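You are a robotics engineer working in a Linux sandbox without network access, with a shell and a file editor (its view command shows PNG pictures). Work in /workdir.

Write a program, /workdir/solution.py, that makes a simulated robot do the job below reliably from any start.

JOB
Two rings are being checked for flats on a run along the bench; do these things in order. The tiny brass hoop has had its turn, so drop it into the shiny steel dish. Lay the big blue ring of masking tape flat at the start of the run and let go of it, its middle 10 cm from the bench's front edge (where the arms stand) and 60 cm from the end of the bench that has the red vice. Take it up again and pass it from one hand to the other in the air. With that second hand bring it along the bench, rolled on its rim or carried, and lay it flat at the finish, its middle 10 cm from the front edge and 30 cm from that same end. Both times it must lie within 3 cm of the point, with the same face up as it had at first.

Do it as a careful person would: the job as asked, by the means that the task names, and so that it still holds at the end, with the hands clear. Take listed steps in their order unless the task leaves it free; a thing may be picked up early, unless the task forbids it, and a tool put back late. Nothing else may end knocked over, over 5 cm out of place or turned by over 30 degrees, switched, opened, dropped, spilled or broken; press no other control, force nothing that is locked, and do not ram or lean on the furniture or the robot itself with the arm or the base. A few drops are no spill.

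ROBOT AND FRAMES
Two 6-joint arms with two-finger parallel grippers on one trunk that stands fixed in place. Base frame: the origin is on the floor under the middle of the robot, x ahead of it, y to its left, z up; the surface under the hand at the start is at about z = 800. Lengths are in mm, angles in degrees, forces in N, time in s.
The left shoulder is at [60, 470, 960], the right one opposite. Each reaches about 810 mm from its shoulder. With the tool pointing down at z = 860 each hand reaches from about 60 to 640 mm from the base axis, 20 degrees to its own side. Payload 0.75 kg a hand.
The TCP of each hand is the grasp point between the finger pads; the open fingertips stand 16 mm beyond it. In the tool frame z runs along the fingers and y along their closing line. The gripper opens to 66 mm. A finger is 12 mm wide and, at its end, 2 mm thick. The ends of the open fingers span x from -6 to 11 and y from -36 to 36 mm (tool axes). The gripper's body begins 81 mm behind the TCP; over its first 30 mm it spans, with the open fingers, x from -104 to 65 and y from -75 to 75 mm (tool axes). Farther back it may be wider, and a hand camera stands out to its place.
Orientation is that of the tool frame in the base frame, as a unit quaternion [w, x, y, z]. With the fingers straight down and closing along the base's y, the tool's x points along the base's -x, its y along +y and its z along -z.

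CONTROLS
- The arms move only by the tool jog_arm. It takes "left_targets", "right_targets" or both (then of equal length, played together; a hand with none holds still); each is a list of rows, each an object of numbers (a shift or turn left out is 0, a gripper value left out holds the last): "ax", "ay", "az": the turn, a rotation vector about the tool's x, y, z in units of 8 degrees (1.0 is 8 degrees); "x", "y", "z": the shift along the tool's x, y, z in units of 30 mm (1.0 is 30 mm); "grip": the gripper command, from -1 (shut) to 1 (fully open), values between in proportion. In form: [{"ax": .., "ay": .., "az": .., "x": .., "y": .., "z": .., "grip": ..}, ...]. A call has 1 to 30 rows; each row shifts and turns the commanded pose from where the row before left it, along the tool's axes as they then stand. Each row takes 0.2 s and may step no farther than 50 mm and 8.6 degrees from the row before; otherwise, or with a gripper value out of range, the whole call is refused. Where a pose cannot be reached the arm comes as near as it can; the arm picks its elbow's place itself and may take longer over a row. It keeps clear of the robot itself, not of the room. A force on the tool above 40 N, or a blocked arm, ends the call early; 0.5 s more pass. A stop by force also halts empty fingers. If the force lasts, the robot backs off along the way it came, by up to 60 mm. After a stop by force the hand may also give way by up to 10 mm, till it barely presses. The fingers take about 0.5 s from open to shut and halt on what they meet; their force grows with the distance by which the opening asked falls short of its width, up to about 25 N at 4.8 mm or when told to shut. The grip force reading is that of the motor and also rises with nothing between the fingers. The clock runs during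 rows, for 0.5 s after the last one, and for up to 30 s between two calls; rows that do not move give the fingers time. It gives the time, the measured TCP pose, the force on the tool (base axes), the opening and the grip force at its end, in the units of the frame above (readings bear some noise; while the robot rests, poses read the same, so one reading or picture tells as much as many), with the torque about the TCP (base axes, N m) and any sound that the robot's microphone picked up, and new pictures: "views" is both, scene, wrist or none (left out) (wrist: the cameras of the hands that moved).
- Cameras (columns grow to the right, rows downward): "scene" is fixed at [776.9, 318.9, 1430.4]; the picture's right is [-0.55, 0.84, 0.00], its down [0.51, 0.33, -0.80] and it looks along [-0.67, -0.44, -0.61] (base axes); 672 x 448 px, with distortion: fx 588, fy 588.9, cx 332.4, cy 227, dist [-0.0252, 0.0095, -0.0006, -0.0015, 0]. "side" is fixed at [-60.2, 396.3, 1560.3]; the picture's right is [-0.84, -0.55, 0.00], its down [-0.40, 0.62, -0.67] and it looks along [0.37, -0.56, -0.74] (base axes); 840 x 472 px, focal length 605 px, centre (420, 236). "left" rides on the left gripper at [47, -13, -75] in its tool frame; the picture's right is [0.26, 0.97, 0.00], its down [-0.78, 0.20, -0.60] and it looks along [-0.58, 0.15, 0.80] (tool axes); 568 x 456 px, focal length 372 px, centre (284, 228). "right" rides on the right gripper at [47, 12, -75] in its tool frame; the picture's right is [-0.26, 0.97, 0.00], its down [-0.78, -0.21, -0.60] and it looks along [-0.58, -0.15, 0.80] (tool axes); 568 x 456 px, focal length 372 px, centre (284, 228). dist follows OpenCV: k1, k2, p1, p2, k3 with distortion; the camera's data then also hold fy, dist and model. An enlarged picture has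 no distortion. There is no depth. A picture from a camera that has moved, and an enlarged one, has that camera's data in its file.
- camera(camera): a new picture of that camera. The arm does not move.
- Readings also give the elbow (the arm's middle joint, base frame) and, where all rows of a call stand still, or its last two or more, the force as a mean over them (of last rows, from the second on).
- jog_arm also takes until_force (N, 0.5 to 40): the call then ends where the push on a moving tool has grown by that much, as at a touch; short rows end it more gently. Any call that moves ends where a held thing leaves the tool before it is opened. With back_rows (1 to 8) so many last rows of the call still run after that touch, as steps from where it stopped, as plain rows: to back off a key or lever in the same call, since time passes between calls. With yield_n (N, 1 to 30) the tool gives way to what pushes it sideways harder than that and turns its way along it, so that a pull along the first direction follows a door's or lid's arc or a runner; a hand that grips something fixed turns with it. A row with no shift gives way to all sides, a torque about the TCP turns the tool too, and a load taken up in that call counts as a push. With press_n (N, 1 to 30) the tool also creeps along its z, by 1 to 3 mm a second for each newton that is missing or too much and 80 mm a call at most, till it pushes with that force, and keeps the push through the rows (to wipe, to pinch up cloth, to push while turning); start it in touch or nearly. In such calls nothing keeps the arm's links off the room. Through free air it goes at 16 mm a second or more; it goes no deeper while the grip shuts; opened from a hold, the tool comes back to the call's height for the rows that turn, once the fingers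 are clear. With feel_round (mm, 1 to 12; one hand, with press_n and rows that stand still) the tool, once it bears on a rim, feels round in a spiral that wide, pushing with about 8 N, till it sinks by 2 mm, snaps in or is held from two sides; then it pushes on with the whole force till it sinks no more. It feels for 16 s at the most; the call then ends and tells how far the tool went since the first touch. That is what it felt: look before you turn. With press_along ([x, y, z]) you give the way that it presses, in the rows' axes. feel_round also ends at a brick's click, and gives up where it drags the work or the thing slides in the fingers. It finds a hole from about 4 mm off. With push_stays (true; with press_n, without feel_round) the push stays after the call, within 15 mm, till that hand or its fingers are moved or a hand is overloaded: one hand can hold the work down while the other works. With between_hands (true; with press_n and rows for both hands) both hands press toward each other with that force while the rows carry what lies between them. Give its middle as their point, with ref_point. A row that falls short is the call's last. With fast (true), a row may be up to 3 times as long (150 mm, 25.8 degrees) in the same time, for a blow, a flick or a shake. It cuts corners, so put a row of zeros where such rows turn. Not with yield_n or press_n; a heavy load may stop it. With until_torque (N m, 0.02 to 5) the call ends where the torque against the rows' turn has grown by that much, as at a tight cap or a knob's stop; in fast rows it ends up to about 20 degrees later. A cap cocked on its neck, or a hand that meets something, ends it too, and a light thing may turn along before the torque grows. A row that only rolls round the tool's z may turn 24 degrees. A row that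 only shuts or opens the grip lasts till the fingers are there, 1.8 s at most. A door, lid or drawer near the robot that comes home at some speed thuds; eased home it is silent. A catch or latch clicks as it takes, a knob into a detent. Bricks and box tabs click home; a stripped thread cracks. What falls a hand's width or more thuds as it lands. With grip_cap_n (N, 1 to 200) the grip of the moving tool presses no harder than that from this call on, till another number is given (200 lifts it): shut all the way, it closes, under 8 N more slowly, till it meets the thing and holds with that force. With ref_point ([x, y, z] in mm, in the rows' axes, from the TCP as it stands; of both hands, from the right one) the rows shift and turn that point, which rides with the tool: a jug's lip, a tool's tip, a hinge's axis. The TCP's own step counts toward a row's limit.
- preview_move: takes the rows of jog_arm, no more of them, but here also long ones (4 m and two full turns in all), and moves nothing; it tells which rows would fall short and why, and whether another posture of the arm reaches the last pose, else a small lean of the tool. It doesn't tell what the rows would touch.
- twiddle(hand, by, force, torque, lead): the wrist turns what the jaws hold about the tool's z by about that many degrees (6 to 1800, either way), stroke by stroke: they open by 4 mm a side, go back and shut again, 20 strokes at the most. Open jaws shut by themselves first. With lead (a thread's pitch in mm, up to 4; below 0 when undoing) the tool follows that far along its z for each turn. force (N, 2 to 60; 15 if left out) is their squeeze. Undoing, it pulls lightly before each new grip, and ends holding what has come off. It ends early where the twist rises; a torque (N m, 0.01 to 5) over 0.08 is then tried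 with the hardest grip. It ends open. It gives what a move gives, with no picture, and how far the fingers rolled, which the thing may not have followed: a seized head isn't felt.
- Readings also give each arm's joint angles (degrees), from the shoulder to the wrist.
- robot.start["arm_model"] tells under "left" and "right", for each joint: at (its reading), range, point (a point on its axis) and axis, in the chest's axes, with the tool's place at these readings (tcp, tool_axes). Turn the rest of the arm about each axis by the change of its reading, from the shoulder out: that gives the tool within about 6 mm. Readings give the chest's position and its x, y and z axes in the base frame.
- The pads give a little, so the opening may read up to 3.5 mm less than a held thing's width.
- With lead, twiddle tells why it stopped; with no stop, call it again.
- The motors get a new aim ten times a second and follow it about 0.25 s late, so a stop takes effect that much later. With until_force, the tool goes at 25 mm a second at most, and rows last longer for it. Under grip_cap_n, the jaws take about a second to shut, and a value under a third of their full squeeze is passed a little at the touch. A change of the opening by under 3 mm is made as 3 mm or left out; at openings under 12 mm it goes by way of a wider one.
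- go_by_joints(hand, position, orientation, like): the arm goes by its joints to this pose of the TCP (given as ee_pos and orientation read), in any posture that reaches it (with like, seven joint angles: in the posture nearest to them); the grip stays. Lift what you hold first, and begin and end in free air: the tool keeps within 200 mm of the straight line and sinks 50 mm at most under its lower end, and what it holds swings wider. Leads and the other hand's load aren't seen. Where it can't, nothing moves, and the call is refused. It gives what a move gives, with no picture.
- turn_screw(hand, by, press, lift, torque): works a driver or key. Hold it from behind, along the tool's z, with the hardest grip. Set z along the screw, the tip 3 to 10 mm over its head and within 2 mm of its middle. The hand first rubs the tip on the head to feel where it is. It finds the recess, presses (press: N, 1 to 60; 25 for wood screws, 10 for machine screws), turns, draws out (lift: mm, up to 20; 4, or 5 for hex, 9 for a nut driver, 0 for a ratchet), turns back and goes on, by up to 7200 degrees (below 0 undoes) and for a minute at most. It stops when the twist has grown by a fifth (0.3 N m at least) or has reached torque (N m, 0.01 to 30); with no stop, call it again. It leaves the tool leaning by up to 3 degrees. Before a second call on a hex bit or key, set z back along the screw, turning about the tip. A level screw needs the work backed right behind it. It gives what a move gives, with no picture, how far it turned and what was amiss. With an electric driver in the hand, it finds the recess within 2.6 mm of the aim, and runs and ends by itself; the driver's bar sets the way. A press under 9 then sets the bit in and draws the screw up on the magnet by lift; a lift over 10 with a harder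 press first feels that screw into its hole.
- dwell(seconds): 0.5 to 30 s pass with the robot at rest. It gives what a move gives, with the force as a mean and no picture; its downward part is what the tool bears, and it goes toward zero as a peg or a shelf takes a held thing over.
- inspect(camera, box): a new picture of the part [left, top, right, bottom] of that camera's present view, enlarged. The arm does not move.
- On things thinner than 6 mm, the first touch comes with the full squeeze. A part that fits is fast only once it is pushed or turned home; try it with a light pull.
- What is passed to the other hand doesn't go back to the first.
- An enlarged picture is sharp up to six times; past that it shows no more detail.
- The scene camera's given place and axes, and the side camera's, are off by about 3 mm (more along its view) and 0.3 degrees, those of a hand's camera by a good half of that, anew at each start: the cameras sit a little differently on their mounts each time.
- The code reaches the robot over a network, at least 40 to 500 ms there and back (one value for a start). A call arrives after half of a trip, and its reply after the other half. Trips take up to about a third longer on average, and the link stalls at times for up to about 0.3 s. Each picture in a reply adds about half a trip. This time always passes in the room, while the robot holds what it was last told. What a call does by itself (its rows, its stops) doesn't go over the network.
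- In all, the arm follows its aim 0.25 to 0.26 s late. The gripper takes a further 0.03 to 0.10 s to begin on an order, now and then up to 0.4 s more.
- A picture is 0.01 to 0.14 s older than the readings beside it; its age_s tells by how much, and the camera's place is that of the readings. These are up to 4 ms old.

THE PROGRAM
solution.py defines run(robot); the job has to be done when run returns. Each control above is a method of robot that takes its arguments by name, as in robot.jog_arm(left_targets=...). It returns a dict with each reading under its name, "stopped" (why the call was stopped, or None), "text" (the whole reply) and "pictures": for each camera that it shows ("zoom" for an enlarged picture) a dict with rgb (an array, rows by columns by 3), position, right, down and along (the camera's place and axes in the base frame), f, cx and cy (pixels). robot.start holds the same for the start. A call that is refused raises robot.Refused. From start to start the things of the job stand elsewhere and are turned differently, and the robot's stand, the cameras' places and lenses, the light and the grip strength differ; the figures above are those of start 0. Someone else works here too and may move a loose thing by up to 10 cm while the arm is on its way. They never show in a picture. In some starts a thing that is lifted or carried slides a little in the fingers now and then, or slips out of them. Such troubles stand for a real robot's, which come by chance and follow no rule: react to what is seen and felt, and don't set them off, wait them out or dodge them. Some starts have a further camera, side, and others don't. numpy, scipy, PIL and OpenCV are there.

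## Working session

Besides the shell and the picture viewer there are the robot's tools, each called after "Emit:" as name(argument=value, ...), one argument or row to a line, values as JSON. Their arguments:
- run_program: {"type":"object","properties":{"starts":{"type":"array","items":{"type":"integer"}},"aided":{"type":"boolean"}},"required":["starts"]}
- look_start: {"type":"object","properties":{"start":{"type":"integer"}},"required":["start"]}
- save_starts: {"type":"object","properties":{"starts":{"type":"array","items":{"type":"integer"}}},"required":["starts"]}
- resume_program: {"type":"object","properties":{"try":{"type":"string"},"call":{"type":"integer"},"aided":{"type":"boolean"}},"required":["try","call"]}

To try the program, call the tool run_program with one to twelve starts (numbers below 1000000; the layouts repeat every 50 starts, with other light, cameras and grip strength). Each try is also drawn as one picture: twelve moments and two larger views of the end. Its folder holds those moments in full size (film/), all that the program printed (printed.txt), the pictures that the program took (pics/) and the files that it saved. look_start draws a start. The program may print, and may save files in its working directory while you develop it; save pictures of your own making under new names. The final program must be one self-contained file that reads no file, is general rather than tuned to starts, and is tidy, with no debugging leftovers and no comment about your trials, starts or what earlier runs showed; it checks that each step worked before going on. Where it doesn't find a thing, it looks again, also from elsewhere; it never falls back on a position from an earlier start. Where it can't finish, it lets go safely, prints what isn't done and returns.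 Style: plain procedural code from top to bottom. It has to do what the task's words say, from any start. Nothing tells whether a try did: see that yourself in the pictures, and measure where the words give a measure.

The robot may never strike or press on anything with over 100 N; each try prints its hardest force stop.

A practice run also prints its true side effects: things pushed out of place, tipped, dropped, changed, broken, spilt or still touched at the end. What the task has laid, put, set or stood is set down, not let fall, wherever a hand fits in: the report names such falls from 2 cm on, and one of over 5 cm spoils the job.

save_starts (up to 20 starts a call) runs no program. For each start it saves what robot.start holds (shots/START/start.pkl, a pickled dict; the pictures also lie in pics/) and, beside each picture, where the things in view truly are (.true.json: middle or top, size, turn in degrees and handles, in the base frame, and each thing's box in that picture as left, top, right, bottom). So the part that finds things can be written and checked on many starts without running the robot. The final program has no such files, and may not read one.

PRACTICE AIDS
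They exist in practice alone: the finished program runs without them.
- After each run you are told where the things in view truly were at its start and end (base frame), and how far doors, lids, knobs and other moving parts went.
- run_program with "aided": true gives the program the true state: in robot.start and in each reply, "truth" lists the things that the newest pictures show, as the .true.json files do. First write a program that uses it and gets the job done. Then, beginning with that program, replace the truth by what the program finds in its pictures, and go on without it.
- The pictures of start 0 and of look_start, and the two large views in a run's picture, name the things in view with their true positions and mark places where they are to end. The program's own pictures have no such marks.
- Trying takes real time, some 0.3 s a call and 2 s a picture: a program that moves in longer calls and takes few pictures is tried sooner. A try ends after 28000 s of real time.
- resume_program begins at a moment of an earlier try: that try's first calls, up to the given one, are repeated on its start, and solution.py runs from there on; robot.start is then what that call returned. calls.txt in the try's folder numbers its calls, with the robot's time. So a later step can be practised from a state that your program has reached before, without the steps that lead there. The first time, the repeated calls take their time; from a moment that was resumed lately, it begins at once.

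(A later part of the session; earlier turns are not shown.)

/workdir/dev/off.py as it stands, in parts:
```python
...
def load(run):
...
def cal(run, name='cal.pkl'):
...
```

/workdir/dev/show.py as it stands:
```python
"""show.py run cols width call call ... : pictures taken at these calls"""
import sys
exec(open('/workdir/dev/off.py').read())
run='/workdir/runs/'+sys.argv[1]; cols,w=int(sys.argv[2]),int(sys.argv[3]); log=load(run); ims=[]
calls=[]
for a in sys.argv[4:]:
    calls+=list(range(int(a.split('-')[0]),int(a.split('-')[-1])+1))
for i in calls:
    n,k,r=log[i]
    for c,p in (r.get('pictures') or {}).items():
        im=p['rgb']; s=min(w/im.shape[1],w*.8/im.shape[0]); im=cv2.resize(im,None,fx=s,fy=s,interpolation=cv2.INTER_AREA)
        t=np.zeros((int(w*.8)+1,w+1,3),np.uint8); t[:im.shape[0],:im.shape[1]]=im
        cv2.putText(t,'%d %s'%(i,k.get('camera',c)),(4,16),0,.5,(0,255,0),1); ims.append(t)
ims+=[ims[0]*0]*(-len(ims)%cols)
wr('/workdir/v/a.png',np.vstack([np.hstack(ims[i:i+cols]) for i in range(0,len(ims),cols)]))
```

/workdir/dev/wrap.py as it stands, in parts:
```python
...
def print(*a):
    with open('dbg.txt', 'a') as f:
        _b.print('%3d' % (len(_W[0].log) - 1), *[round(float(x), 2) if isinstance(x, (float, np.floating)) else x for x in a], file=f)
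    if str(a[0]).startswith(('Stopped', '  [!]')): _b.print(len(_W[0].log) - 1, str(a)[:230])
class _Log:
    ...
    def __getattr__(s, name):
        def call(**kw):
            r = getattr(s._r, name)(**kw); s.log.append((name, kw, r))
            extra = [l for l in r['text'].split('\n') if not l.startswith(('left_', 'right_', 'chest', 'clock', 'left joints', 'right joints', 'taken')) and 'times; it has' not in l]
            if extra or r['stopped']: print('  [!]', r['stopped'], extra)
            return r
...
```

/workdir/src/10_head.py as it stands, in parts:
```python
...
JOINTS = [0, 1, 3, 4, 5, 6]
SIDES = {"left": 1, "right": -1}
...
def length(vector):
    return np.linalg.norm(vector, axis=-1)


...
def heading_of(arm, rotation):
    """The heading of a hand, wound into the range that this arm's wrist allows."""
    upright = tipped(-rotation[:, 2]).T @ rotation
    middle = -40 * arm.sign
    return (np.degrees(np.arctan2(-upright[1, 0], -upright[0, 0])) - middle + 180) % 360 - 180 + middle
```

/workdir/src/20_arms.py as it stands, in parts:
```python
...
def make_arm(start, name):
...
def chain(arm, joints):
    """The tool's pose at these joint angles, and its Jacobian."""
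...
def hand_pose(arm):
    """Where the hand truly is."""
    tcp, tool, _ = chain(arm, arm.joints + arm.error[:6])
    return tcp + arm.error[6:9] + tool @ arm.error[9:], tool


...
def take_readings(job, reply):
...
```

Emit:
run_program(
  starts=[4,6,7,9,16,67],
  aided=true,
)

```text
start 4: the program ran to its end; ended at 337 s after 156 calls; force stops 0; side effects: none; picture: runs/010_start4/film.png
truly, at the start (base frame, mm): mast hoop middle [270.0, 68.0, 801.0], turned 130.0 degrees; parts dish top [422.0, 0.0, 810.0], turned -107.0 degrees; masking tape middle [440.0, -228.0, 812.0], turned 96.0 degrees; bench front strip top [370.0, -500.0, 800.0], turned -90.0 degrees; steel parts dish middle [422.0, 0.0, 815.0], turned -107.0 degrees; marker cap middle [605.0, -273.0, 807.0], turned 156.0 degrees; vice knob middle [546.0, 290.0, 830.0], turned to 0.0 degrees (shut 0.0, open 2160.0); glue tube cap middle [586.0, -329.0, 810.0], turned -141.0 degrees; pin vice middle [571.0, -359.0, 810.0], turned -22.0 degrees; steel rule middle [611.0, -280.0, 803.0], turned 151.0 degrees; glue tube middle [598.0, -344.0, 807.0], turned -141.0 degrees
truly, at the end (base frame, mm): mast hoop middle [416.0, 4.0, 811.0], turned 75.0 degrees; parts dish top [422.0, 0.0, 810.0], turned -107.0 degrees; masking tape middle [342.0, 149.0, 812.0], turned 82.0 degrees; bench front strip top [370.0, -500.0, 800.0], turned -90.0 degrees; vice knob middle [546.0, 290.0, 830.0], turned to 0.0 degrees (shut 0.0, open 2160.0); pin vice middle [571.0, -359.0, 810.0], turned -22.0 degrees; walnut batten middle [591.0, -513.0, 804.0], turned -129.0 degrees; glue tube cap middle [586.0, -329.0, 810.0], turned -141.0 degrees; glue tube middle [598.0, -344.0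, 807.0], turned -141.0 degrees; vice jaw middle [613.0, 290.0, 844.0], slid to 0.0 (shut 0.0, open 18.0); fighting top middle [631.0, -453.0, 805.0], turned -86.0 degrees; nail file middle [632.0, -401.0, 805.0], turned -12.0 degrees; black bottle cap middle [639.0, -375.0, 807.0], turned -90.0 degrees; marker cap middle [605.0, -273.0, 807.0], turned 156.0 degrees; steel rule middle [611.0, -280.0, 803.0], turned 151.0 degrees; paper scrap middle [645.0, -352.0, 804.0], its own corners [[620.0, -340.0, 803.0], [624.0, -387.0, 803.0], [684.0, -362.0, 804.0], [665.0, -331.0, 806.0]], 100% lying open
truly, parts that move: vice knob turns from 0 (shut) to 2160 (open) degrees: 0 at the start, 0 to 0 on the way, 0 at the end; vice jaw slides from 0 (shut) to 18 (open) mm: 0 at the start, 0 to 0 on the way, 0 at the end
cpu 22 s

start 6: the program ran to its end; ended at 302 s after 161 calls; force stops 0; side effects: none; picture: runs/010_start6/film.png
truly, at the start (base frame, mm): mast hoop middle [269.0, -14.0, 801.0], turned -58.0 degrees; parts dish top [393.0, -17.0, 810.0], turned 121.0 degrees; masking tape middle [391.0, -242.0, 812.0], turned 174.0 degrees; bench front strip top [320.0, -500.0, 800.0], turned -90.0 degrees; steel parts dish middle [393.0, -17.0, 815.0], turned 121.0 degrees; pin vice middle [521.0, -359.0, 810.0], turned -22.0 degrees; glue tube cap middle [536.0, -329.0, 810.0], turned -141.0 degrees; glue tube middle [548.0, -344.0, 807.0], turned -141.0 degrees; marker cap middle [555.0, -273.0, 807.0], turned 156.0 degrees; steel rule middle [561.0, -280.0, 803.0], turned 151.0 degrees; black bottle cap middle [589.0, -375.0, 807.0], turned -90.0 degrees; paper scrap middle [595.0, -352.0, 804.0], its own corners [[570.0, -340.0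, 803.0], [574.0, -387.0, 803.0], [634.0, -362.0, 804.0], [615.0, -331.0, 806.0]], 100% lying open; nail file middle [582.0, -401.0, 805.0], turned -12.0 degrees; lime strip middle [606.0, -318.0, 804.0], turned 151.0 degrees; flat marker middle [607.0, -297.0, 807.0], turned 156.0 degrees; narrow lime strip middle [624.0, -335.0, 804.0], turned 151.0 degrees
truly, at the end (base frame, mm): mast hoop middle [394.0, -15.0, 811.0], turned -5.0 degrees; parts dish top [393.0, -17.0, 810.0], turned 121.0 degrees; masking tape middle [292.0, 148.0, 812.0], turned 138.0 degrees; bench front strip top [320.0, -500.0, 800.0], turned -90.0 degrees; pin vice middle [521.0, -359.0, 810.0], turned -22.0 degrees; vice knob middle [496.0, 290.0, 830.0], turned to 0.0 degrees (shut 0.0, open 2160.0); walnut batten middle [541.0, -513.0, 804.0], turned -129.0 degrees; glue tube cap middle [536.0, -329.0, 810.0], turned -141.0 degrees; glue tube middle [548.0, -344.0, 807.0], turned -141.0 degrees; vice jaw middle [563.0, 290.0, 844.0], slid to 0.0 (shut 0.0, open 18.0); fighting top middle [581.0, -453.0, 805.0], turned -86.0 degrees; nail file middle [582.0, -401.0, 805.0], turned -12.0 degrees; black bottle cap middle [589.0, -375.0, 807.0], turned -90.0 degrees; marker cap middle [555.0, -273.0, 807.0], turned 156.0 degrees; steel rule middle [561.0, -280.0, 803.0], turned 151.0 degrees; paper scrap middle [595.0, -352.0, 804.0], its own corners [[570.0, -340.0, 803.0], [574.0, -387.0, 803.0], [634.0, -362.0, 804.0], [615.0, -331.0, 806.0]], 100% lying open
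truly, parts that move: vice knob turns from 0 (shut) to 2160 (open) degrees: 0 at the start, 0 to 0 on the way, 0 at the end; vice jaw slides from 0 (shut) to 18 (open) mm: 0 at the start, 0 to 0 on the way, 0 at the end; sanding disc turns from 0 (shut) to 360 (open) degrees: 0 at the start, 0 to 0 on the way, 0 at the end
cpu 24 s

start 7: the program ran to its end; ended at 298 s after 168 calls; force stops 0; side effects: none; picture: runs/010_start7/film.png
truly, at the start (base frame, mm): mast hoop middle [334.0, 123.0, 801.0], turned 127.0 degrees; parts dish top [493.0, 96.0, 810.0], turned 150.0 degrees; masking tape middle [450.0, -140.0, 812.0], turned -90.0 degrees; bench front strip top [370.0, -450.0, 800.0], turned -90.0 degrees; steel parts dish middle [493.0, 96.0, 815.0], turned 150.0 degrees; vice knob middle [546.0, 340.0, 830.0], turned to 0.0 degrees (shut 0.0, open 2160.0); vice jaw middle [613.0, 340.0, 844.0], slid to 0.0 (shut 0.0, open 18.0); marker cap middle [605.0, -224.0, 807.0], turned 156.0 degrees; glue tube cap middle [586.0, -279.0, 810.0], turned -141.0 degrees; pin vice middle [571.0, -309.0, 810.0], turned -22.0 degrees; steel rule middle [611.0, -230.0, 803.0], turned 151.0 degrees
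truly, at the end (base frame, mm): mast hoop middle [493.0, 97.0, 811.0], turned 83.0 degrees; parts dish top [493.0, 96.0, 810.0], turned 150.0 degrees; masking tape middle [341.0, 197.0, 812.0], turned -111.0 degrees; bench front strip top [370.0, -450.0, 800.0], turned -90.0 degrees; vice knob middle [546.0, 340.0, 830.0], turned to 0.0 degrees (shut 0.0, open 2160.0); walnut batten middle [591.0, -463.0, 804.0], turned -129.0 degrees; pin vice middle [571.0, -309.0, 810.0], turned -22.0 degrees; vice jaw middle [613.0, 340.0, 844.0], slid to 0.0 (shut 0.0, open 18.0); glue tube cap middle [586.0, -279.0, 810.0], turned -141.0 degrees; fighting top middle [630.0, -403.0, 805.0], turned -86.0 degrees; glue tube middle [598.0, -294.0, 807.0], turned -141.0 degrees; nail file middle [632.0, -351.0, 805.0], turned -12.0 degrees; empty zip bag middle [646.0, -520.0, 804.0], its own corners [[624.0, -444.0, 804.0], [579.0, -571.0, 804.0], [666.0, -602.0, 804.0], [711.0, -476.0, 804.0]], 100% lying open; black bottle cap middle [639.0, -325.0, 807.0], turned -90.0 degrees; paper scrap middle [645.0, -302.0, 804.0], its own corners [[620.0, -290.0, 803.0], [624.0, -337.0, 803.0], [684.0, -312.0, 804.0], [664.0, -281.0, 806.0]], 100% lying open; marker cap middle [605.0, -224.0, 807.0], turned 156.0 degrees
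truly, parts that move: vice knob turns from 0 (shut) to 2160 (open) degrees: 0 at the start, 0 to 0 on the way, 0 at the end; vice jaw slides from 0 (shut) to 18 (open) mm: 0 at the start, 0 to 0 on the way, 0 at the end; sanding disc turns from 0 (shut) to 360 (open) degrees: 0 at the start, 0 to 0 on the way, 0 at the end; sander switch turns from -12 (shut) to 12 (open) degrees: -12 at the start, -12 to -12 on the way, -12 at the end
102 ('  [!]', 'stopped in row 5 (right hand): the held thing left the tool; the commanded pose is now the measured one', ['stopped in row 5 (right hand): the held thing left the tool; the commanded pose is now the measured one'])
cpu 24 s

start 9: the program ran to its end; ended at 334 s after 172 calls; force stops 0; side effects: none; picture: runs/010_start9/film.png
truly, at the start (base frame, mm): mast hoop middle [377.0, -74.0, 801.0], turned -73.0 degrees; parts dish top [528.0, -30.0, 810.0], turned -28.0 degrees; masking tape middle [493.0, -187.0, 812.0], turned 99.0 degrees; bench front strip top [420.0, -500.0, 800.0], turned -90.0 degrees; steel parts dish middle [528.0, -30.0, 815.0], turned -28.0 degrees; pin vice middle [621.0, -359.0, 810.0], turned -22.0 degrees; glue tube cap middle [636.0, -329.0, 810.0], turned -141.0 degrees; marker cap middle [655.0, -274.0, 807.0], turned 156.0 degrees; glue tube middle [648.0, -344.0, 807.0], turned -141.0 degrees; steel rule middle [661.0, -280.0, 803.0], turned 151.0 degrees; black bottle cap middle [689.0, -375.0, 807.0], turned -90.0 degrees
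truly, at the end (base frame, mm): mast hoop middle [523.0, -34.0, 811.0], turned -28.0 degrees; parts dish top [528.0, -30.0, 810.0], turned -28.0 degrees; masking tape middle [394.0, 146.0, 812.0], turned 90.0 degrees; bench front strip top [420.0, -500.0, 800.0], turned -90.0 degrees; vice knob middle [596.0, 290.0, 830.0], turned to 0.0 degrees (shut 0.0, open 2160.0); pin vice middle [621.0, -359.0, 810.0], turned -22.0 degrees; walnut batten middle [641.0, -513.0, 804.0], turned -129.0 degrees; glue tube cap middle [636.0, -329.0, 810.0], turned -141.0 degrees; glue tube middle [648.0, -344.0, 807.0], turned -141.0 degrees; vice jaw middle [663.0, 290.0, 844.0], slid to 0.0 (shut 0.0, open 18.0); fighting top middle [680.0, -453.0, 805.0], turned -86.0 degrees; nail file middle [682.0, -401.0, 805.0], turned -12.0 degrees; marker cap middle [655.0, -274.0, 807.0], turned 156.0 degrees; black bottle cap middle [689.0, -375.0, 807.0], turned -90.0 degrees; steel rule middle [661.0, -280.0, 803.0], turned 151.0 degrees; paper scrap middle [695.0, -352.0, 804.0], its own corners [[670.0, -340.0, 803.0], [674.0, -387.0, 803.0], [734.0, -362.0, 804.0], [714.0, -331.0, 806.0]], 100% lying open
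truly, parts that move: vice knob turns from 0 (shut) to 2160 (open) degrees: 0 at the start, 0 to 0 on the way, 0 at the end; vice jaw slides from 0 (shut) to 18 (open) mm: 0 at the start, 0 to 0 on the way, 0 at the end; sanding disc turns from 0 (shut) to 360 (open) degrees: 0 at the start, 0 to 0 on the way, 0 at the end; sander switch turns from -12 (shut) to 12 (open) degrees: -12 at the start, -12 to -12 on the way, -12 at the end
cpu 26 s

start 16: the program ran to its end; ended at 364 s after 206 calls; force stops 2, the hardest at 40 N; side effects: parts dish was pushed out of place; picture: runs/010_start16/film.png
truly, at the start (base frame, mm): mast hoop middle [358.0, -140.0, 801.0], turned 48.0 degrees; parts dish top [413.0, 73.0, 810.0], turned -99.0 degrees; masking tape middle [500.0, -140.0, 812.0], turned -90.0 degrees; bench front strip top [420.0, -450.0, 800.0], turned -90.0 degrees; steel parts dish middle [413.0, 73.0, 815.0], turned -99.0 degrees; vice knob middle [596.0, 340.0, 830.0], turned to 0.0 degrees (shut 0.0, open 2160.0); pin vice middle [621.0, -309.0, 810.0], turned -22.0 degrees; marker cap middle [655.0, -223.0, 807.0], turned 156.0 degrees; glue tube cap middle [636.0, -279.0, 810.0], turned -141.0 degrees; steel rule middle [661.0, -230.0, 803.0], turned 151.0 degrees; glue tube middle [648.0, -294.0, 807.0], turned -141.0 degrees; vice jaw middle [663.0, 340.0, 844.0], slid to 0.0 (shut 0.0, open 18.0)
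truly, at the end (base frame, mm): mast hoop middle [356.0, 82.0, 811.0], turned 126.0 degrees; parts dish top [353.0, 92.0, 810.0], turned -79.0 degrees; masking tape middle [392.0, 198.0, 812.0], turned -105.0 degrees; bench front strip top [420.0, -450.0, 800.0], turned -90.0 degrees; vice knob middle [596.0, 340.0, 830.0], turned to 0.0 degrees (shut 0.0, open 2160.0); walnut batten middle [641.0, -463.0, 804.0], turned -129.0 degrees; pin vice middle [621.0, -309.0, 810.0], turned -22.0 degrees; vice jaw middle [663.0, 340.0, 844.0], slid to 0.0 (shut 0.0, open 18.0); steel parts dish middle [353.0, 92.0, 815.0], turned -79.0 degrees; glue tube cap middle [636.0, -279.0, 810.0], turned -141.0 degrees; glue tube middle [648.0, -294.0, 807.0], turned -141.0 degrees; fighting top middle [681.0, -403.0, 805.0], turned -86.0 degrees; nail file middle [682.0, -351.0, 805.0], turned -12.0 degrees; empty zip bag middle [696.0, -520.0, 804.0], its own corners [[674.0, -444.0, 804.0], [629.0, -571.0, 804.0], [716.0, -602.0, 804.0], [761.0, -475.0, 804.0]], 100% lying open; black bottle cap middle [689.0, -325.0, 807.0], turned -90.0 degrees
truly, parts that move: vice knob turns from 0 (shut) to 2160 (open) degrees: 0 at the start, 0 to 0 on the way, 0 at the end; vice jaw slides from 0 (shut) to 18 (open) mm: 0 at the start, 0 to 0 on the way, 0 at the end; sanding disc turns from 0 (shut) to 360 (open) degrees: 0 at the start, 0 to 0 on the way, 0 at the end
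dings are from after the stop); the commanded pose is now the measured one', ['stops so far: 2, the hardest at 40 N', 'stopped in row 
131 ('  [!]', None, ['stops so far: 2, the hardest at 40 N'])
136 ('  [!]', None, ['stops so far: 2, the hardest at 40 N'])
139 ('  [!]', None, ['stops so far: 2, the hardest at 40 N'])
142 ('  [!]', None, ['stops so far: 2, the hardest at 40 N'])
147 ('  [!]', None, ['stops so far: 2, the hardest at 40 N'])
148 ('  [!]', None, ['stops so far: 2, the hardest at 40 N'])
151 ('  [!]', None, ['stops so far: 2, the hardest at 40 N'])
152 ('  [!]', None, ['stops so far: 2, the hardest at 40 N'])
153 ('  [!]', None, ['stops so far: 2, the hardest at 40 N'])
156 ('  [!]', None, ['stops so far: 2, the hardest at 40 N'])
157 ('  [!]', None, ['stops so far: 2, the hardest at 40 N'])
160 ('  [!]', None, ['stops so far: 2, the hardest at 40 N'])
161 ('  [!]', None, ['stops so far: 2, the hardest at 40 N'])
162 ('  [!]', None, ['stops so far: 2, the hardest at 40 N'])
163 ('  [!]', None, ['stops so far: 2, the hardest at 40 N'])
164 ('  [!]', None, ['stops so far: 2, the hardest at 40 N'])
165 ('  [!]', None, ['stops so far: 2, the hardest at 40 N'])
166 ('  [!]', None, ['stops so far: 2, the hardest at 40 N'])
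167 ('  [!]', None, ['stops so far: 2, the hardest at 40 N'])
168 ('  [!]', None, ['stops so far: 2, the hardest at 40 N'])
170 ('  [!]', None, ['stops so far: 2, the hardest at 40 N'])
171 ('  [!]', None, ['stops so far: 2, the hardest at 40 N'])
172 ('  [!]', None, ['stops so far: 2, the hardest at 40 N'])
175 ('  [!]', None, ['stops so far: 2, the hardest at 40 N'])
178 ('  [!]', None, ['stops so far: 2, the hardest at 40 N'])
179 ('  [!]', None, ['stops so far: 2, the hardest at 40 N'])
180 ('  [!]', None, ['stops so far: 2, the hardest at 40 N'])
185 ('  [!]', None, ['stops so far: 2, the hardest at 40 N'])
190 ('  [!]', None, ['stops so far: 2, the hardest at 40 N'])
191 ('  [!]', None, ['stops so far: 2, the hardest at 40 N'])
192 ('  [!]', None, ['stops so far: 2, the hardest at 40 N'])
195 ('  [!]', None, ['stops so far: 2, the hardest at 40 N'])
196 ('  [!]', None, ['stops so far: 2, the hardest at 40 N'])
197 ('  [!]', None, ['stops so far: 2, the hardest at 40 N'])
200 ('  [!]', None, ['stops so far: 2, the hardest at 40 N'])
201 ('  [!]', None, ['stops so far: 2, the hardest at 40 N'])
204 ('  [!]', None, ['stops so far: 2, the hardest at 40 N'])
206 ('  [!]', None, ['stops so far: 2, the hardest at 40 N'])
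cpu 25 s

start 67: the program ran to its end; ended at 315 s after 163 calls; force stops 0; side effects: none; picture: runs/010_start67/film.png
truly, at the start (base frame, mm): mast hoop middle [228.0, 32.0, 801.0], turned 63.0 degrees; parts dish top [331.0, -31.0, 810.0], turned -42.0 degrees; masking tape middle [400.0, -190.0, 812.0], turned -90.0 degrees; bench front strip top [320.0, -500.0, 800.0], turned -90.0 degrees; steel parts dish middle [331.0, -31.0, 815.0], turned -42.0 degrees; vice jaw middle [563.0, 290.0, 844.0], slid to 0.0 (shut 0.0, open 18.0); pencil middle [625.0, -50.0, 804.0], turned -86.0 degrees; sanding block middle [720.0, 180.0, 815.0], turned -10.0 degrees; marker cap middle [555.0, -274.0, 807.0], turned 156.0 degrees; sanding disc middle [750.0, -20.0, 885.0], turned to 0.0 degrees (shut 0.0, open 360.0); glue tube cap middle [536.0, -329.0, 810.0], turned -141.0 degrees
truly, at the end (base frame, mm): mast hoop middle [331.0, -30.0, 811.0], turned 110.0 degrees; parts dish top [331.0, -31.0, 810.0], turned -42.0 degrees; masking tape middle [292.0, 147.0, 812.0], turned -127.0 degrees; bench front strip top [320.0, -500.0, 800.0], turned -90.0 degrees; pin vice middle [521.0, -359.0, 810.0], turned -22.0 degrees; walnut batten middle [541.0, -513.0, 804.0], turned -129.0 degrees; glue tube cap middle [536.0, -329.0, 810.0], turned -141.0 degrees; glue tube middle [548.0, -344.0, 807.0], turned -141.0 degrees; vice jaw middle [563.0, 290.0, 844.0], slid to 0.0 (shut 0.0, open 18.0); fighting top middle [580.0, -453.0, 805.0], turned -86.0 degrees; nail file middle [582.0, -401.0, 805.0], turned -12.0 degrees; black bottle cap middle [589.0, -375.0, 807.0], turned -90.0 degrees; marker cap middle [555.0, -274.0, 807.0], turned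 156.0 degrees; paper scrap middle [595.0, -352.0, 804.0], its own corners [[570.0, -340.0, 803.0], [574.0, -387.0, 803.0], [634.0, -362.0, 804.0], [614.0, -331.0, 806.0]], 100% lying open; steel rule middle [561.0, -280.0, 803.0], turned 151.0 degrees; empty zip bag middle [596.0, -570.0, 804.0], its own corners [[574.0, -494.0, 804.0], [529.0, -621.0, 804.0], [616.0, -652.0, 804.0], [661.0, -526.0, 804.0]], 100% lying open
truly, parts that move: vice jaw slides from 0 (shut) to 18 (open) mm: 0 at the start, 0 to 0 on the way, 0 at the end; sanding disc turns from 0 (shut) to 360 (open) degrees: 0 at the start, 0 to 0 on the way, 0 at the end; vice knob turns from 0 (shut) to 2160 (open) degrees: 0 at the start, 0 to 0 on the way, 0 at the end
70 ('  [!]', 'stopped in row 7 (right hand): the held thing left the tool; the commanded pose is now the measured one', ['stopped in row 7 (right hand): the held thing left the tool; the commanded pose is now the measured one'])
cpu 21 s
```

```bash
cd /workdir; grep -v "None \['stops so far" runs/010_start16/dbg.txt | cut -c1-260; sed -i "s/'chest', 'clock', /'chest', 'clock', 'stops so far', /" dev/wrap.py; for s in 7 67 4; do echo $s; grep -E 'held|\[!|take|way' runs/010_start$s/dbg.txt | cut -c1-110; done
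```

```text
 29 vice 9234.0 9234
 33 corner [295.6 501.6 800. ] [-0. -1.  0.] [array([-1.1, -0.2,  0.6,  4.2, -0.1,  0.1,  8.2,  6.1,  1.4,  0.5,  0.6,  0. ]), array([ 0.1,  0.1, -0.3, -1. ,  0.2, -2.9,  1.5,  3.7, -2.2, -0.6, -0.1, -0.4])] [array([ 1.4, -2.1, -0.1]), array([-2.1, -2.5,  4.4]
 33 find dish 3.18 [417.2  76.  800. ]
 33 find roll 16.99 [ 503.2 -138.1  800. ]
 33 find hoop 2.03 [ 362.1 -137.5  800. ]
 33 Done: finding the bench and the things.
 33 pinch right 0 0 2.06
 38 find hoop 0.58 [ 360.2 -137.5  800. ]
 40 find hoop 0.54 [ 361.1 -137.4  800. ]
 41 touch [-0.3  1.  -1.1]
 42 opening 12.0
 46 find dish 0.58 [415.5  75.4 800. ]
 54 find dish 1.16 [417.6  76.  800. ]
 54 find hoop in dish 0.6 [414.8  69.6 800. ]
 54 Done: dropping the hoop into the dish.
 54 take right 0 0 1 0.14
 59 find roll 5.41 [ 503.7 -138.1  800. ]
 64 find roll 4.56 [ 503.8 -138.1  800. ]
 65 way [ 503.5 -138.4  812.5] [] [ 503.5 -138.4  812.5] 8
 69 held 17.7 (array([ 1.5,  0. , -1.7]), array([ 0.1,  0.2, -0. ]))
 71 find dish 0.67 [415.7  75.2 800. ]
 71 lay [393.5 -98.8 800. ] 0.04 0.0
 71 way [ 504.1 -139.   855.5] [] [393.5 -98.8 800. ] 8
 74 held 17.7 (array([-0.1, -0.1, -0.1]), array([-0.4, -0.1,  0. ]))
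 76 find dish 0.65 [415.7  75.1 800. ]
 80 held 17.7 (array([ 0. , -0.1,  0.2]), array([-0.1,  0.2, -0. ]))
 81 down [ 2.1  1.  -0.2]
 85 find roll 5.07 [396.1 -97.4 800. ]
 85 lies 2.49 [0. 0. 1.]
 85 Done: laying the roll at the start.
 85 take right -90 35.0 -1 0.24
 88 find roll 5.15 [396.  -97.4 800. ]
 92 find roll 2.88 [395.8 -97.2 800. ]
 93 way [395.9 -97.8 812.5] [] [395.9 -97.8 812.5] 8
 96 held 18.8 (array([-1.1,  0.6,  2.2]), array([-0.7,  2.6, -0.5]))
 96 meet [393.5 -98.8 800. ] 90 0.13
 96 way [395.1 -98.7 855.1] [] [393.5 -98.8 800. ] 8
 99 held 18.8 (array([-0. , -0.3, -0.4]), array([ 0. , -0.1,  0. ]))
105 held 18.8 (array([0.2, 0. , 0. ]), array([0.1, 0.1, 0. ]))
110 held 18.8 (array([-0.1, -0.3,  0.1]), array([ 0.1, -0.1,  0.1]))
113 taker 19.9 18.8
119 held 18.8 (array([-1.8,  0.5,  1.7]), array([-1.2,  5.2, -0.8]))
119 Done: passing the roll from hand to hand.
121 find dish 0.72 [415.4  75.1 800. ]
121 lay [394.6 201.2 800. ] 74.71 0.11
121 way [ 391.6 -101.1  853.2] [[533.1 -25.4 800. ]
 [533.8 174.6 800. ]] [394.6 201.2 800. ] 0
124 held 18.8 (array([ 0.4,  0.2, -0.3]), array([0.1, 0.4, 0. ]))
125   [!] stopped in row 4 (left hand): the force on the tool passed its limit at 40 N (the readings are from after the stop); the commanded pose is now the measured one ['stops so far: 1, the hardest at 40 N', 'stopped in row 4 (left hand): the force on the t
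127 held 18.8 (array([-0.3, -0.2,  0.1]), array([-0.,  0., -0.]))
128   [!] stopped in row 4 (left hand): the force on the tool passed its limit at 40 N (the readings are from after the stop); the commanded pose is now the measured one ['stops so far: 2, the hardest at 40 N', 'stopped in row 4 (left hand): the force on the t
130 held 18.8 (array([-0.1,  0.1,  0.2]), array([ 0. , -0.1,  0. ]))
133 held 18.8 (array([ 0.4, -0.4, -0.7]), array([ 0. , -0.4,  0. ]))
135 find dish 0.31 [347.1 142.2 800. ]
135 lay [421.4 228.1 800. ] 74.91 0.0
135 way high [394.  199.8 852.9] [421.4 228.1 800. ]
138 held 18.8 (array([-0.1,  0.2, -0.1]), array([-0., -0., -0.]))
141 held 18.8 (array([0. , 0.2, 0. ]), array([0. , 0.1, 0. ]))
144 held 18.8 (array([-0. , -0.1, -0.1]), array([-0.1,  0.3, -0. ]))
146 find dish 0.45 [347.4 142.8 800. ]
150 held 18.8 (array([-0.1,  0.1,  0.1]), array([ 0.2, -0.1,  0.1]))
151 down [ 1.4 -1.  -0.3]
155 find roll 5.63 [423.3 227.2 800. ]
155 lies 38.52 [0. 0. 1.]
159 find dish 0.62 [346.9 142.2 800. ]
169 find dish 0.59 [355.6  94.6 800. ]
169 take left -15 0 -1 0.01
174 find roll 5.56 [423.7 227.3 800. ]
177 find roll 4.02 [423.7 227.1 800. ]
178 way [423.5 227.3 812.5] [] [423.5 227.3 812.5] 8
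182 held 17.7 (array([ 0.7, -0.2, -0.6]), array([ 0.2,  0.1, -0. ]))
184 find dish 0.6 [355.4  94.4 800. ]
184 lay [394.6 201.2 800. ] -14.89 0.0
184 way [423.8 227.2 854.3] [] [394.6 201.2 800. ] 8
187 held 17.7 (array([-0.2,  0. ,  0.3]), array([-0., -0., -0.]))
189 find dish 0.54 [355.3  94.4 800. ]
194 held 17.7 (array([ 0.2, -0.1, -0. ]), array([-0.2,  0.2,  0. ]))
195 down [ 1.  -0.9  0. ]
199 find roll 5.36 [396.2 199.9 800. ]
199 lies 1.58 [0. 0. 1.]
199 Done: laying the roll at the finish.
203 find dish 1.4 [357.7  95.7 800. ]
203 find hoop in dish 0.65 [360.6  84.2 800. ]
205 find roll 5.0 [396.1 200.1 800. ]
205 lies 2.71 [0. 0. 1.]
205 Done: the last check.
7
 59 take right 15 0 1 0.02
 71 way [ 447.5 -140.   812.5] [] [ 447.5 -140.   812.5] 8
 75 held 15.4 (array([-0.1, -1.4, -1.4]), array([ 0.3,  0.1, -0. ]))
 77 way [ 446.5 -140.   854.2] [] [ 338.9 -102.7  800. ] 8
 80 held 15.4 (array([-0.4, -0.2, -0.2]), array([-0.6,  0.1,  0. ]))
 85 held 15.4 (array([-0.1,  0.3,  0.7]), array([ 0.4, -0. , -0. ]))
 90 take right -75 35.0 -1 0.38
101 way [ 338.3 -101.9  812.5] [] [ 338.3 -101.9  812.5] 8
102   [!] stopped in row 5 (right hand): the held thing left the tool; the commanded pose is now the measured 
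104 take right -75 35.0 -1 0.15
113 way [ 340.6 -105.6  812.5] [] [ 340.6 -105.6  812.5] 8
116 held 17.6 (array([-3.3,  0.9, -3. ]), array([0.9, 0.6, 0.6]))
116 way [ 339.9 -106.1  853.2] [] [ 338.9 -102.7  800. ] 8
119 held 17.0 (array([ 0.1, -0.2,  1.1]), array([-0.2,  4. , -0. ]))
125 held 16.6 (array([ 0.3,  0.3, -0.3]), array([-0.3,  0.3, -0.2]))
134 held 16.6 (array([ 0.1,  0.3, -0.1]), array([-0. ,  0.8,  0. ]))
139 taker 18.9 16.6
145 held 17.9 (array([-1.6,  0.4, -4.5]), array([0.7, 2.3, 0.5]))
147 way [ 340.1 -102.   852.8] [] [339.2 197.3 800. ] 8
150 held 17.9 (array([-0.6,  0.7,  1.4]), array([-0.6, -0.7, -0.4]))
156 held 17.9 (array([-0.2,  0. ,  0.4]), array([-0.1, -0.2, -0.1]))
67
 58 take right 0 0 1 0.0
 69 way [ 401.5 -189.7  812.5] [] [ 401.5 -189.7  812.5] 8
 70   [!] stopped in row 7 (right hand): the held thing left the tool; the commanded pose is now the measured 
 72 take right 0 0 1 0.0
 80 way [ 399.1 -192.3  812.5] [] [ 399.1 -192.3  812.5] 8
 84 held 17.4 (array([ 0.2, -0.9,  0.8]), array([ 0.5,  0.5, -0. ]))
 86 way [ 398.3 -192.   854.7] [] [ 292.6 -149.3  800. ] 8
 89 held 17.4 (array([ 0.8, -0.2, -0.1]), array([ 0.7, -0.3, -0. ]))
 95 held 17.4 (array([-0.2,  0.3,  0.2]), array([0.3, 0.3, 0. ]))
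100 take right -75 35.0 -1 0.34
109 way [ 294.9 -147.5  812.5] [] [ 294.9 -147.5  812.5] 8
112 held 17.7 (array([-3.1,  1.6, -2.8]), array([ 0.1, -0. ,  0.1]))
112 way [ 295.1 -148.4  856.9] [] [ 292.6 -149.3  800. ] 8
115 held 17.7 (array([-0.1, -0.2, -0.3]), array([0.4, 0.3, 0.3]))
121 held 17.7 (array([ 0.1, -0.2,  0.3]), array([-0. , -0.2, -0. ]))
126 held 17.7 (array([ 0.1, -0. , -0.2]), array([-0.1, -0.3, -0.1]))
128 taker 18.9 17.7
134 held 17.1 (array([-3.5,  1. , -2. ]), array([-0.2,  2.5, -0.1]))
136 way high [ 290.2 -150.8  851.4] [291.9 150.7 800. ]
139 held 17.1 (array([ 0.1, -0.3, -1.1]), array([0.2, 0.7, 0.1]))
142 held 17.1 (array([0.2, 0.4, 0.3]), array([ 0.4, -0.1,  0.2]))
145 held 17.1 (array([ 0.1,  0. , -0.3]), array([0.2, 0.1, 0.1]))
150 held 17.1 (array([-0.1, -0. ,  0.1]), array([-0.1,  0.1, -0. ]))
4
 58 take right 15 0 1 0.01
 69 way [ 442.4 -231.1  812.5] [] [ 442.4 -231.1  812.5] 8
 73 held 15.9 (array([-2.8, -0.9, -1. ]), array([ 0. , -0.4, -0. ]))
 75 way [ 443.  -231.8  855.3] [] [ 342.7 -152.6  800. ] 8
 78 held 15.7 (array([-0.8, -0.6, 16.3]), array([ 3.7, -0.7,  0. ]))
 81 held 15.6 (array([-0.2,  0.2, -0.3]), array([-0.3, -0. , -0. ]))
 87 held 15.5 (array([ 0.1, -0.3,  0.3]), array([ 0.1, -0.1, -0. ]))
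 92 take right -90 35.0 -1 0.31
101 way [ 342.6 -151.4  812.5] [] [ 342.6 -151.4  812.5] 8
104 held 19.9 (array([-3.1,  1.3, -3.2]), array([0.2, 0.4, 0.2]))
104 way [ 343.6 -151.7  853. ] [] [ 342.6 -132.6  800. ] 8
107 held 19.9 (array([0. , 0.3, 0.3]), array([-0.1,  0.1, -0.1]))
113 held 19.9 (array([0.1, 0.4, 0.1]), array([-0. ,  0.4, -0. ]))
117 held 19.9 (array([-0.2, -0.1,  0.2]), array([-0.1,  0.2, -0.1]))
120 taker 19.2 19.9
126 held 19.1 (array([-3.4,  1.6,  0.1]), array([-0.1,  0.8, -0.1]))
128 way [ 343.5 -134.5  852.2] [[297.  -43.3 800. ]
131 held 19.1 (array([-0.1, -0.4, -0.6]), array([-1. ,  0.9, -0.7]))
134 held 18.7 (array([ 1. , -0.3,  2.3]), array([-1.1,  3.7, -0.8]))
137 held 18.7 (array([-0.1, -0.4, -0.5]), array([-0.1, -0.3, -0.1]))
143 held 18.6 (array([ 0. , -0.2,  0.2]), array([ 0.1, -0.2,  0.1]))
```

View /workdir/runs/010_start16/film.png

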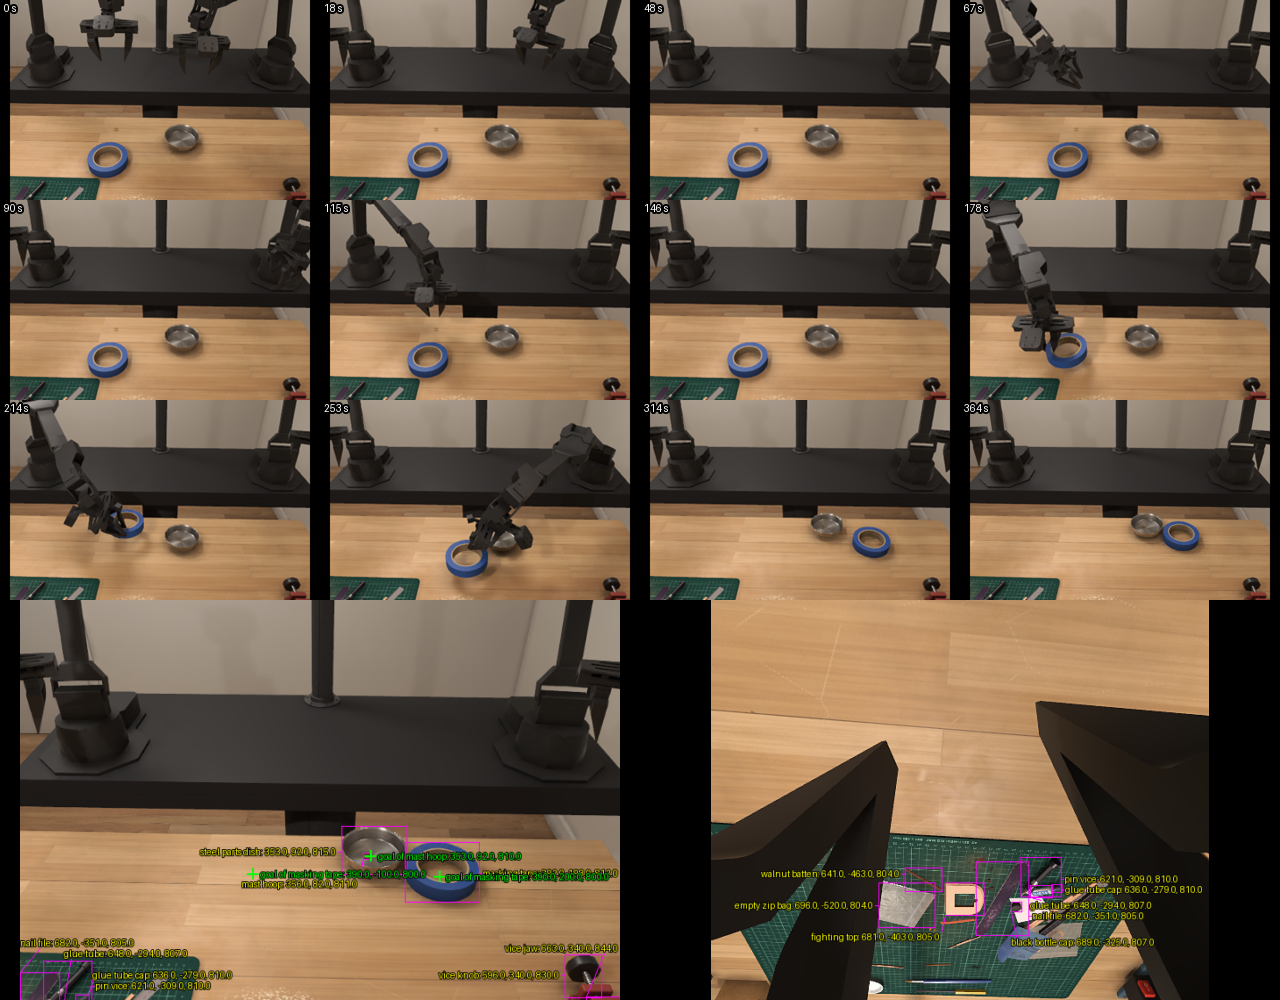

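```bash
cd /workdir; ls runs/010_start16/film; cat > /tmp/x.py <<'E'
exec(open('/workdir/dev/off.py').read())
job,V,T=cal('/workdir/runs/010_start16')
for i in list(range(113,135)):
    n,k,r=job.log[i]
    if 'left_ee_pos' not in r: continue
    take_readings(job,r)
    h='left' if 'left_targets' in k else 'right'
    p,R=hand_pose(job.arms[h])
    print(i,r['clock'],h,len(k[h+'_targets']),p,R[:,2],round(heading_of(job.arms[h],R)),r[h+'_wrist_force'],r[h+'_torque'],r[h+'_joint angles'],r[h+'_elbow'])
print(job.log[125][2]['text'][-500:])
ims=[]
for v in V:
    if v.call in (120,121,123,124,126,127,129,130,134): ims.append((v.call,v.camera))
print(ims)
E
python /tmp/x.py; python dev/show.py 010_start16 3 440 120 123-124 126-127 129-130 134
```

```text
00_0s.png
01_18s.png
02_48s.png
03_67s.png
04_90s.png
05_115s.png
06_146s.png
07_178s.png
08_214s.png
09_253s.png
10_314s.png
11_364s.png
113 235.8 left 4 [344.6 -95.4 860.3] [-0.  -0.6 -0.8] 89 [9.2, -16.3, 0.1] [-0.03, 0.03, -0.32] [59.8, 45.1, 0.0, 65.7, 23.4, 41.2, 130.7] [188.0, 249.9, 1130.0]
114 237.5 right 4 [ 437.8 -101.8  863.1] [-0.   0.5 -0.8] -89 [-7.1, -4.4, 2.7] [-0.14, 0.09, 0.22] [34.1, 30.4, 0.0, 90.8, 39.0, 47.4, 103.2] [228.0, -356.0, 1189.1]
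115 239.9 right 9 [ 438.3 -131.9  910. ] [-0.   0.5 -0.8] -90 [15.1, 10.1, -5.3] [0.15, -0.31, -0.26] [30.7, 23.5, 0.0, 92.5, 37.3, 53.2, 104.0] [210.0, -380.9, 1210.9]
116 246.6 right 30 [ 328.9 -440.7 1021.8] [ 0.  0. -1.] 20 [12.2, 2.5, 1.9] [0.14, -0.41, -0.08] [4.7, -17.3, 0.0, 115.4, 1.9, 81.2, -11.9] [28.2, -472.9, 1264.1]
117 247.8 right 3 [ 328.5 -441.5 1022. ] [ 0.  0. -1.] 20 [10.5, 2.7, 0.2] [0.07, -0.44, -0.08] [4.5, -17.3, 0.0, 115.4, 1.9, 81.3, -12.7] [28.2, -472.9, 1264.1]
122 253.0 left 18 [487.9  -9.  859.6] [-0.1 -0.5 -0.9] 74 [-28.9, 25.5, -1.2] [-0.19, -0.18, 0.18] [42.5, 61.1, 0.0, 32.7, 22.7, 73.2, 110.6] [275.0, 273.0, 1053.2]
125 254.9 left 21 [487.3  -2.  853.2] [-0.1 -0.5 -0.9] 75 [-16.5, 15.3, -0.1] [-0.02, -0.04, 0.06] [41.9, 60.1, 0.0, 35.7, 23.2, 72.3, 109.4] [276.2, 276.0, 1058.0]
128 256.8 left 26 [481.7   2.3 845.8] [-0.1 -0.5 -0.9] 75 [-26.3, 22.8, 0.9] [-0.16, -0.19, 0.1] [41.9, 58.6, 0.0, 40.0, 23.8, 70.6, 108.3] [274.0, 277.9, 1064.9]
131 263.2 left 26 [350.2 215.6 861.7] [-0.1 -0.5 -0.9] 75 [14.2, -8.4, -0.1] [0.14, 0.28, -0.21] [29.5, 13.4, 0.0, 119.2, 36.8, 46.4, 74.2] [170.9, 407.1, 1238.0]

right_opening: 43.9
right_grasp_force: 0.1
right_joint angles: [4.5, -17.3, 0.0, 115.4, 1.9, 81.3, -12.7]
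right_elbow: [28.2, -472.9, 1264.1]
left joints allow a turn about the tool's z of: [280.0, -60.0]
chest position: [0.1, 0.1, 960.0]
chest axes: [[1.0, 0.0, 0.0], [0.0, 1.0, 0.0], [0.0, 0.0, 1.0]]
stops so far: 1, the hardest at 40 N
stopped in row 4 (left hand): the force on the tool passed its limit at 40 N (the readings are from after the stop); the commanded pose is now the measured one
[(120, 'scene'), (121, 'left'), (123, 'scene'), (124, 'left'), (126, 'scene'), (127, 'left'), (129, 'scene'), (130, 'left'), (134, 'scene')]
```

View /workdir/v/a.png

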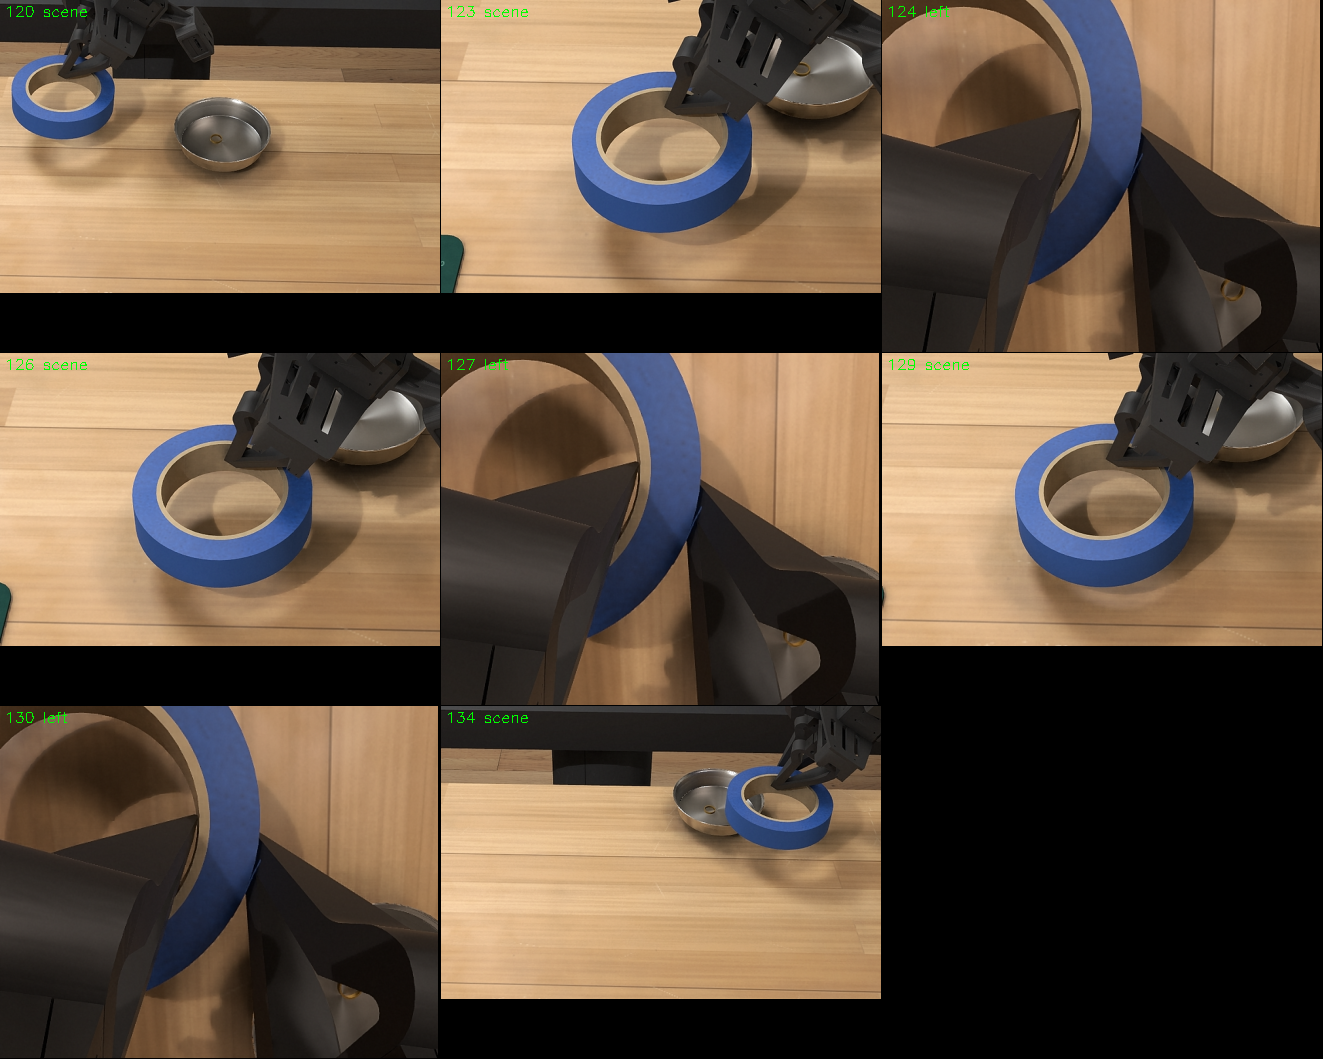

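```bash
cd /workdir; cat > /tmp/x.py <<'E'
exec(open('/workdir/dev/off.py').read())
D=[]
for run in sorted(glob.glob('/workdir/runs/0*')):
    if not os.path.exists(run+'/log.pkl'): continue
    log=pickle.load(open(run+'/log.pkl','rb')); st=log[0][2]; arms={n:make_arm(st,n) for n in SIDES}
    for i,(n,k,r) in enumerate(log):
        if n!='jog_arm': continue
        for h in SIDES:
            if h+'_targets' in k and r[h+'_ee_pos'][2]>830:
                q=np.array(r[h+'_joint angles'])[JOINTS]; J=chain(arms[h],q)[2].copy(); J[:3]*=57.3/1000
                F=np.array(r[h+'_wrist_force']); tau=J.T@np.r_[F,r[h+'_torque']]
                D.append((q[2],q[4],length(F),run[-11:],i,tau,q,J))
e=np.array([d[:3] for d in D])
for a in range(25,130,8):
    m=(e[:,0]>=a)&(e[:,0]<a+8)
    if m.any(): print(a,m.sum(),np.percentile(e[m,2],[50,90,100]))
for d in sorted(D,key=lambda d:-d[2])[:14]: print(d[3],d[4],d[6],round(d[2]),d[5])
R={}
for d in D: R.setdefault(d[3],[]).append(np.abs(d[5]))
np.set_printoptions(precision=2)
for k,v in R.items(): print(k,np.percentile(v,90,axis=0))
E
python /tmp/x.py
```

```text
Traceback (most recent call last):
  File "/tmp/x.py", line 5, in <module>
    log=pickle.load(open(run+'/log.pkl','rb')); st=log[0][2]; arms={n:make_arm(st,n) for n in SIDES}
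                                                                      ~~~~~~~~^^^^^^
  File "/workdir/src/20_arms.py", line 5, in make_arm
    model = start["arm_model"][name]
            ~~~~~^^^^^^^^^^^^^
KeyError: 'arm_model'
```

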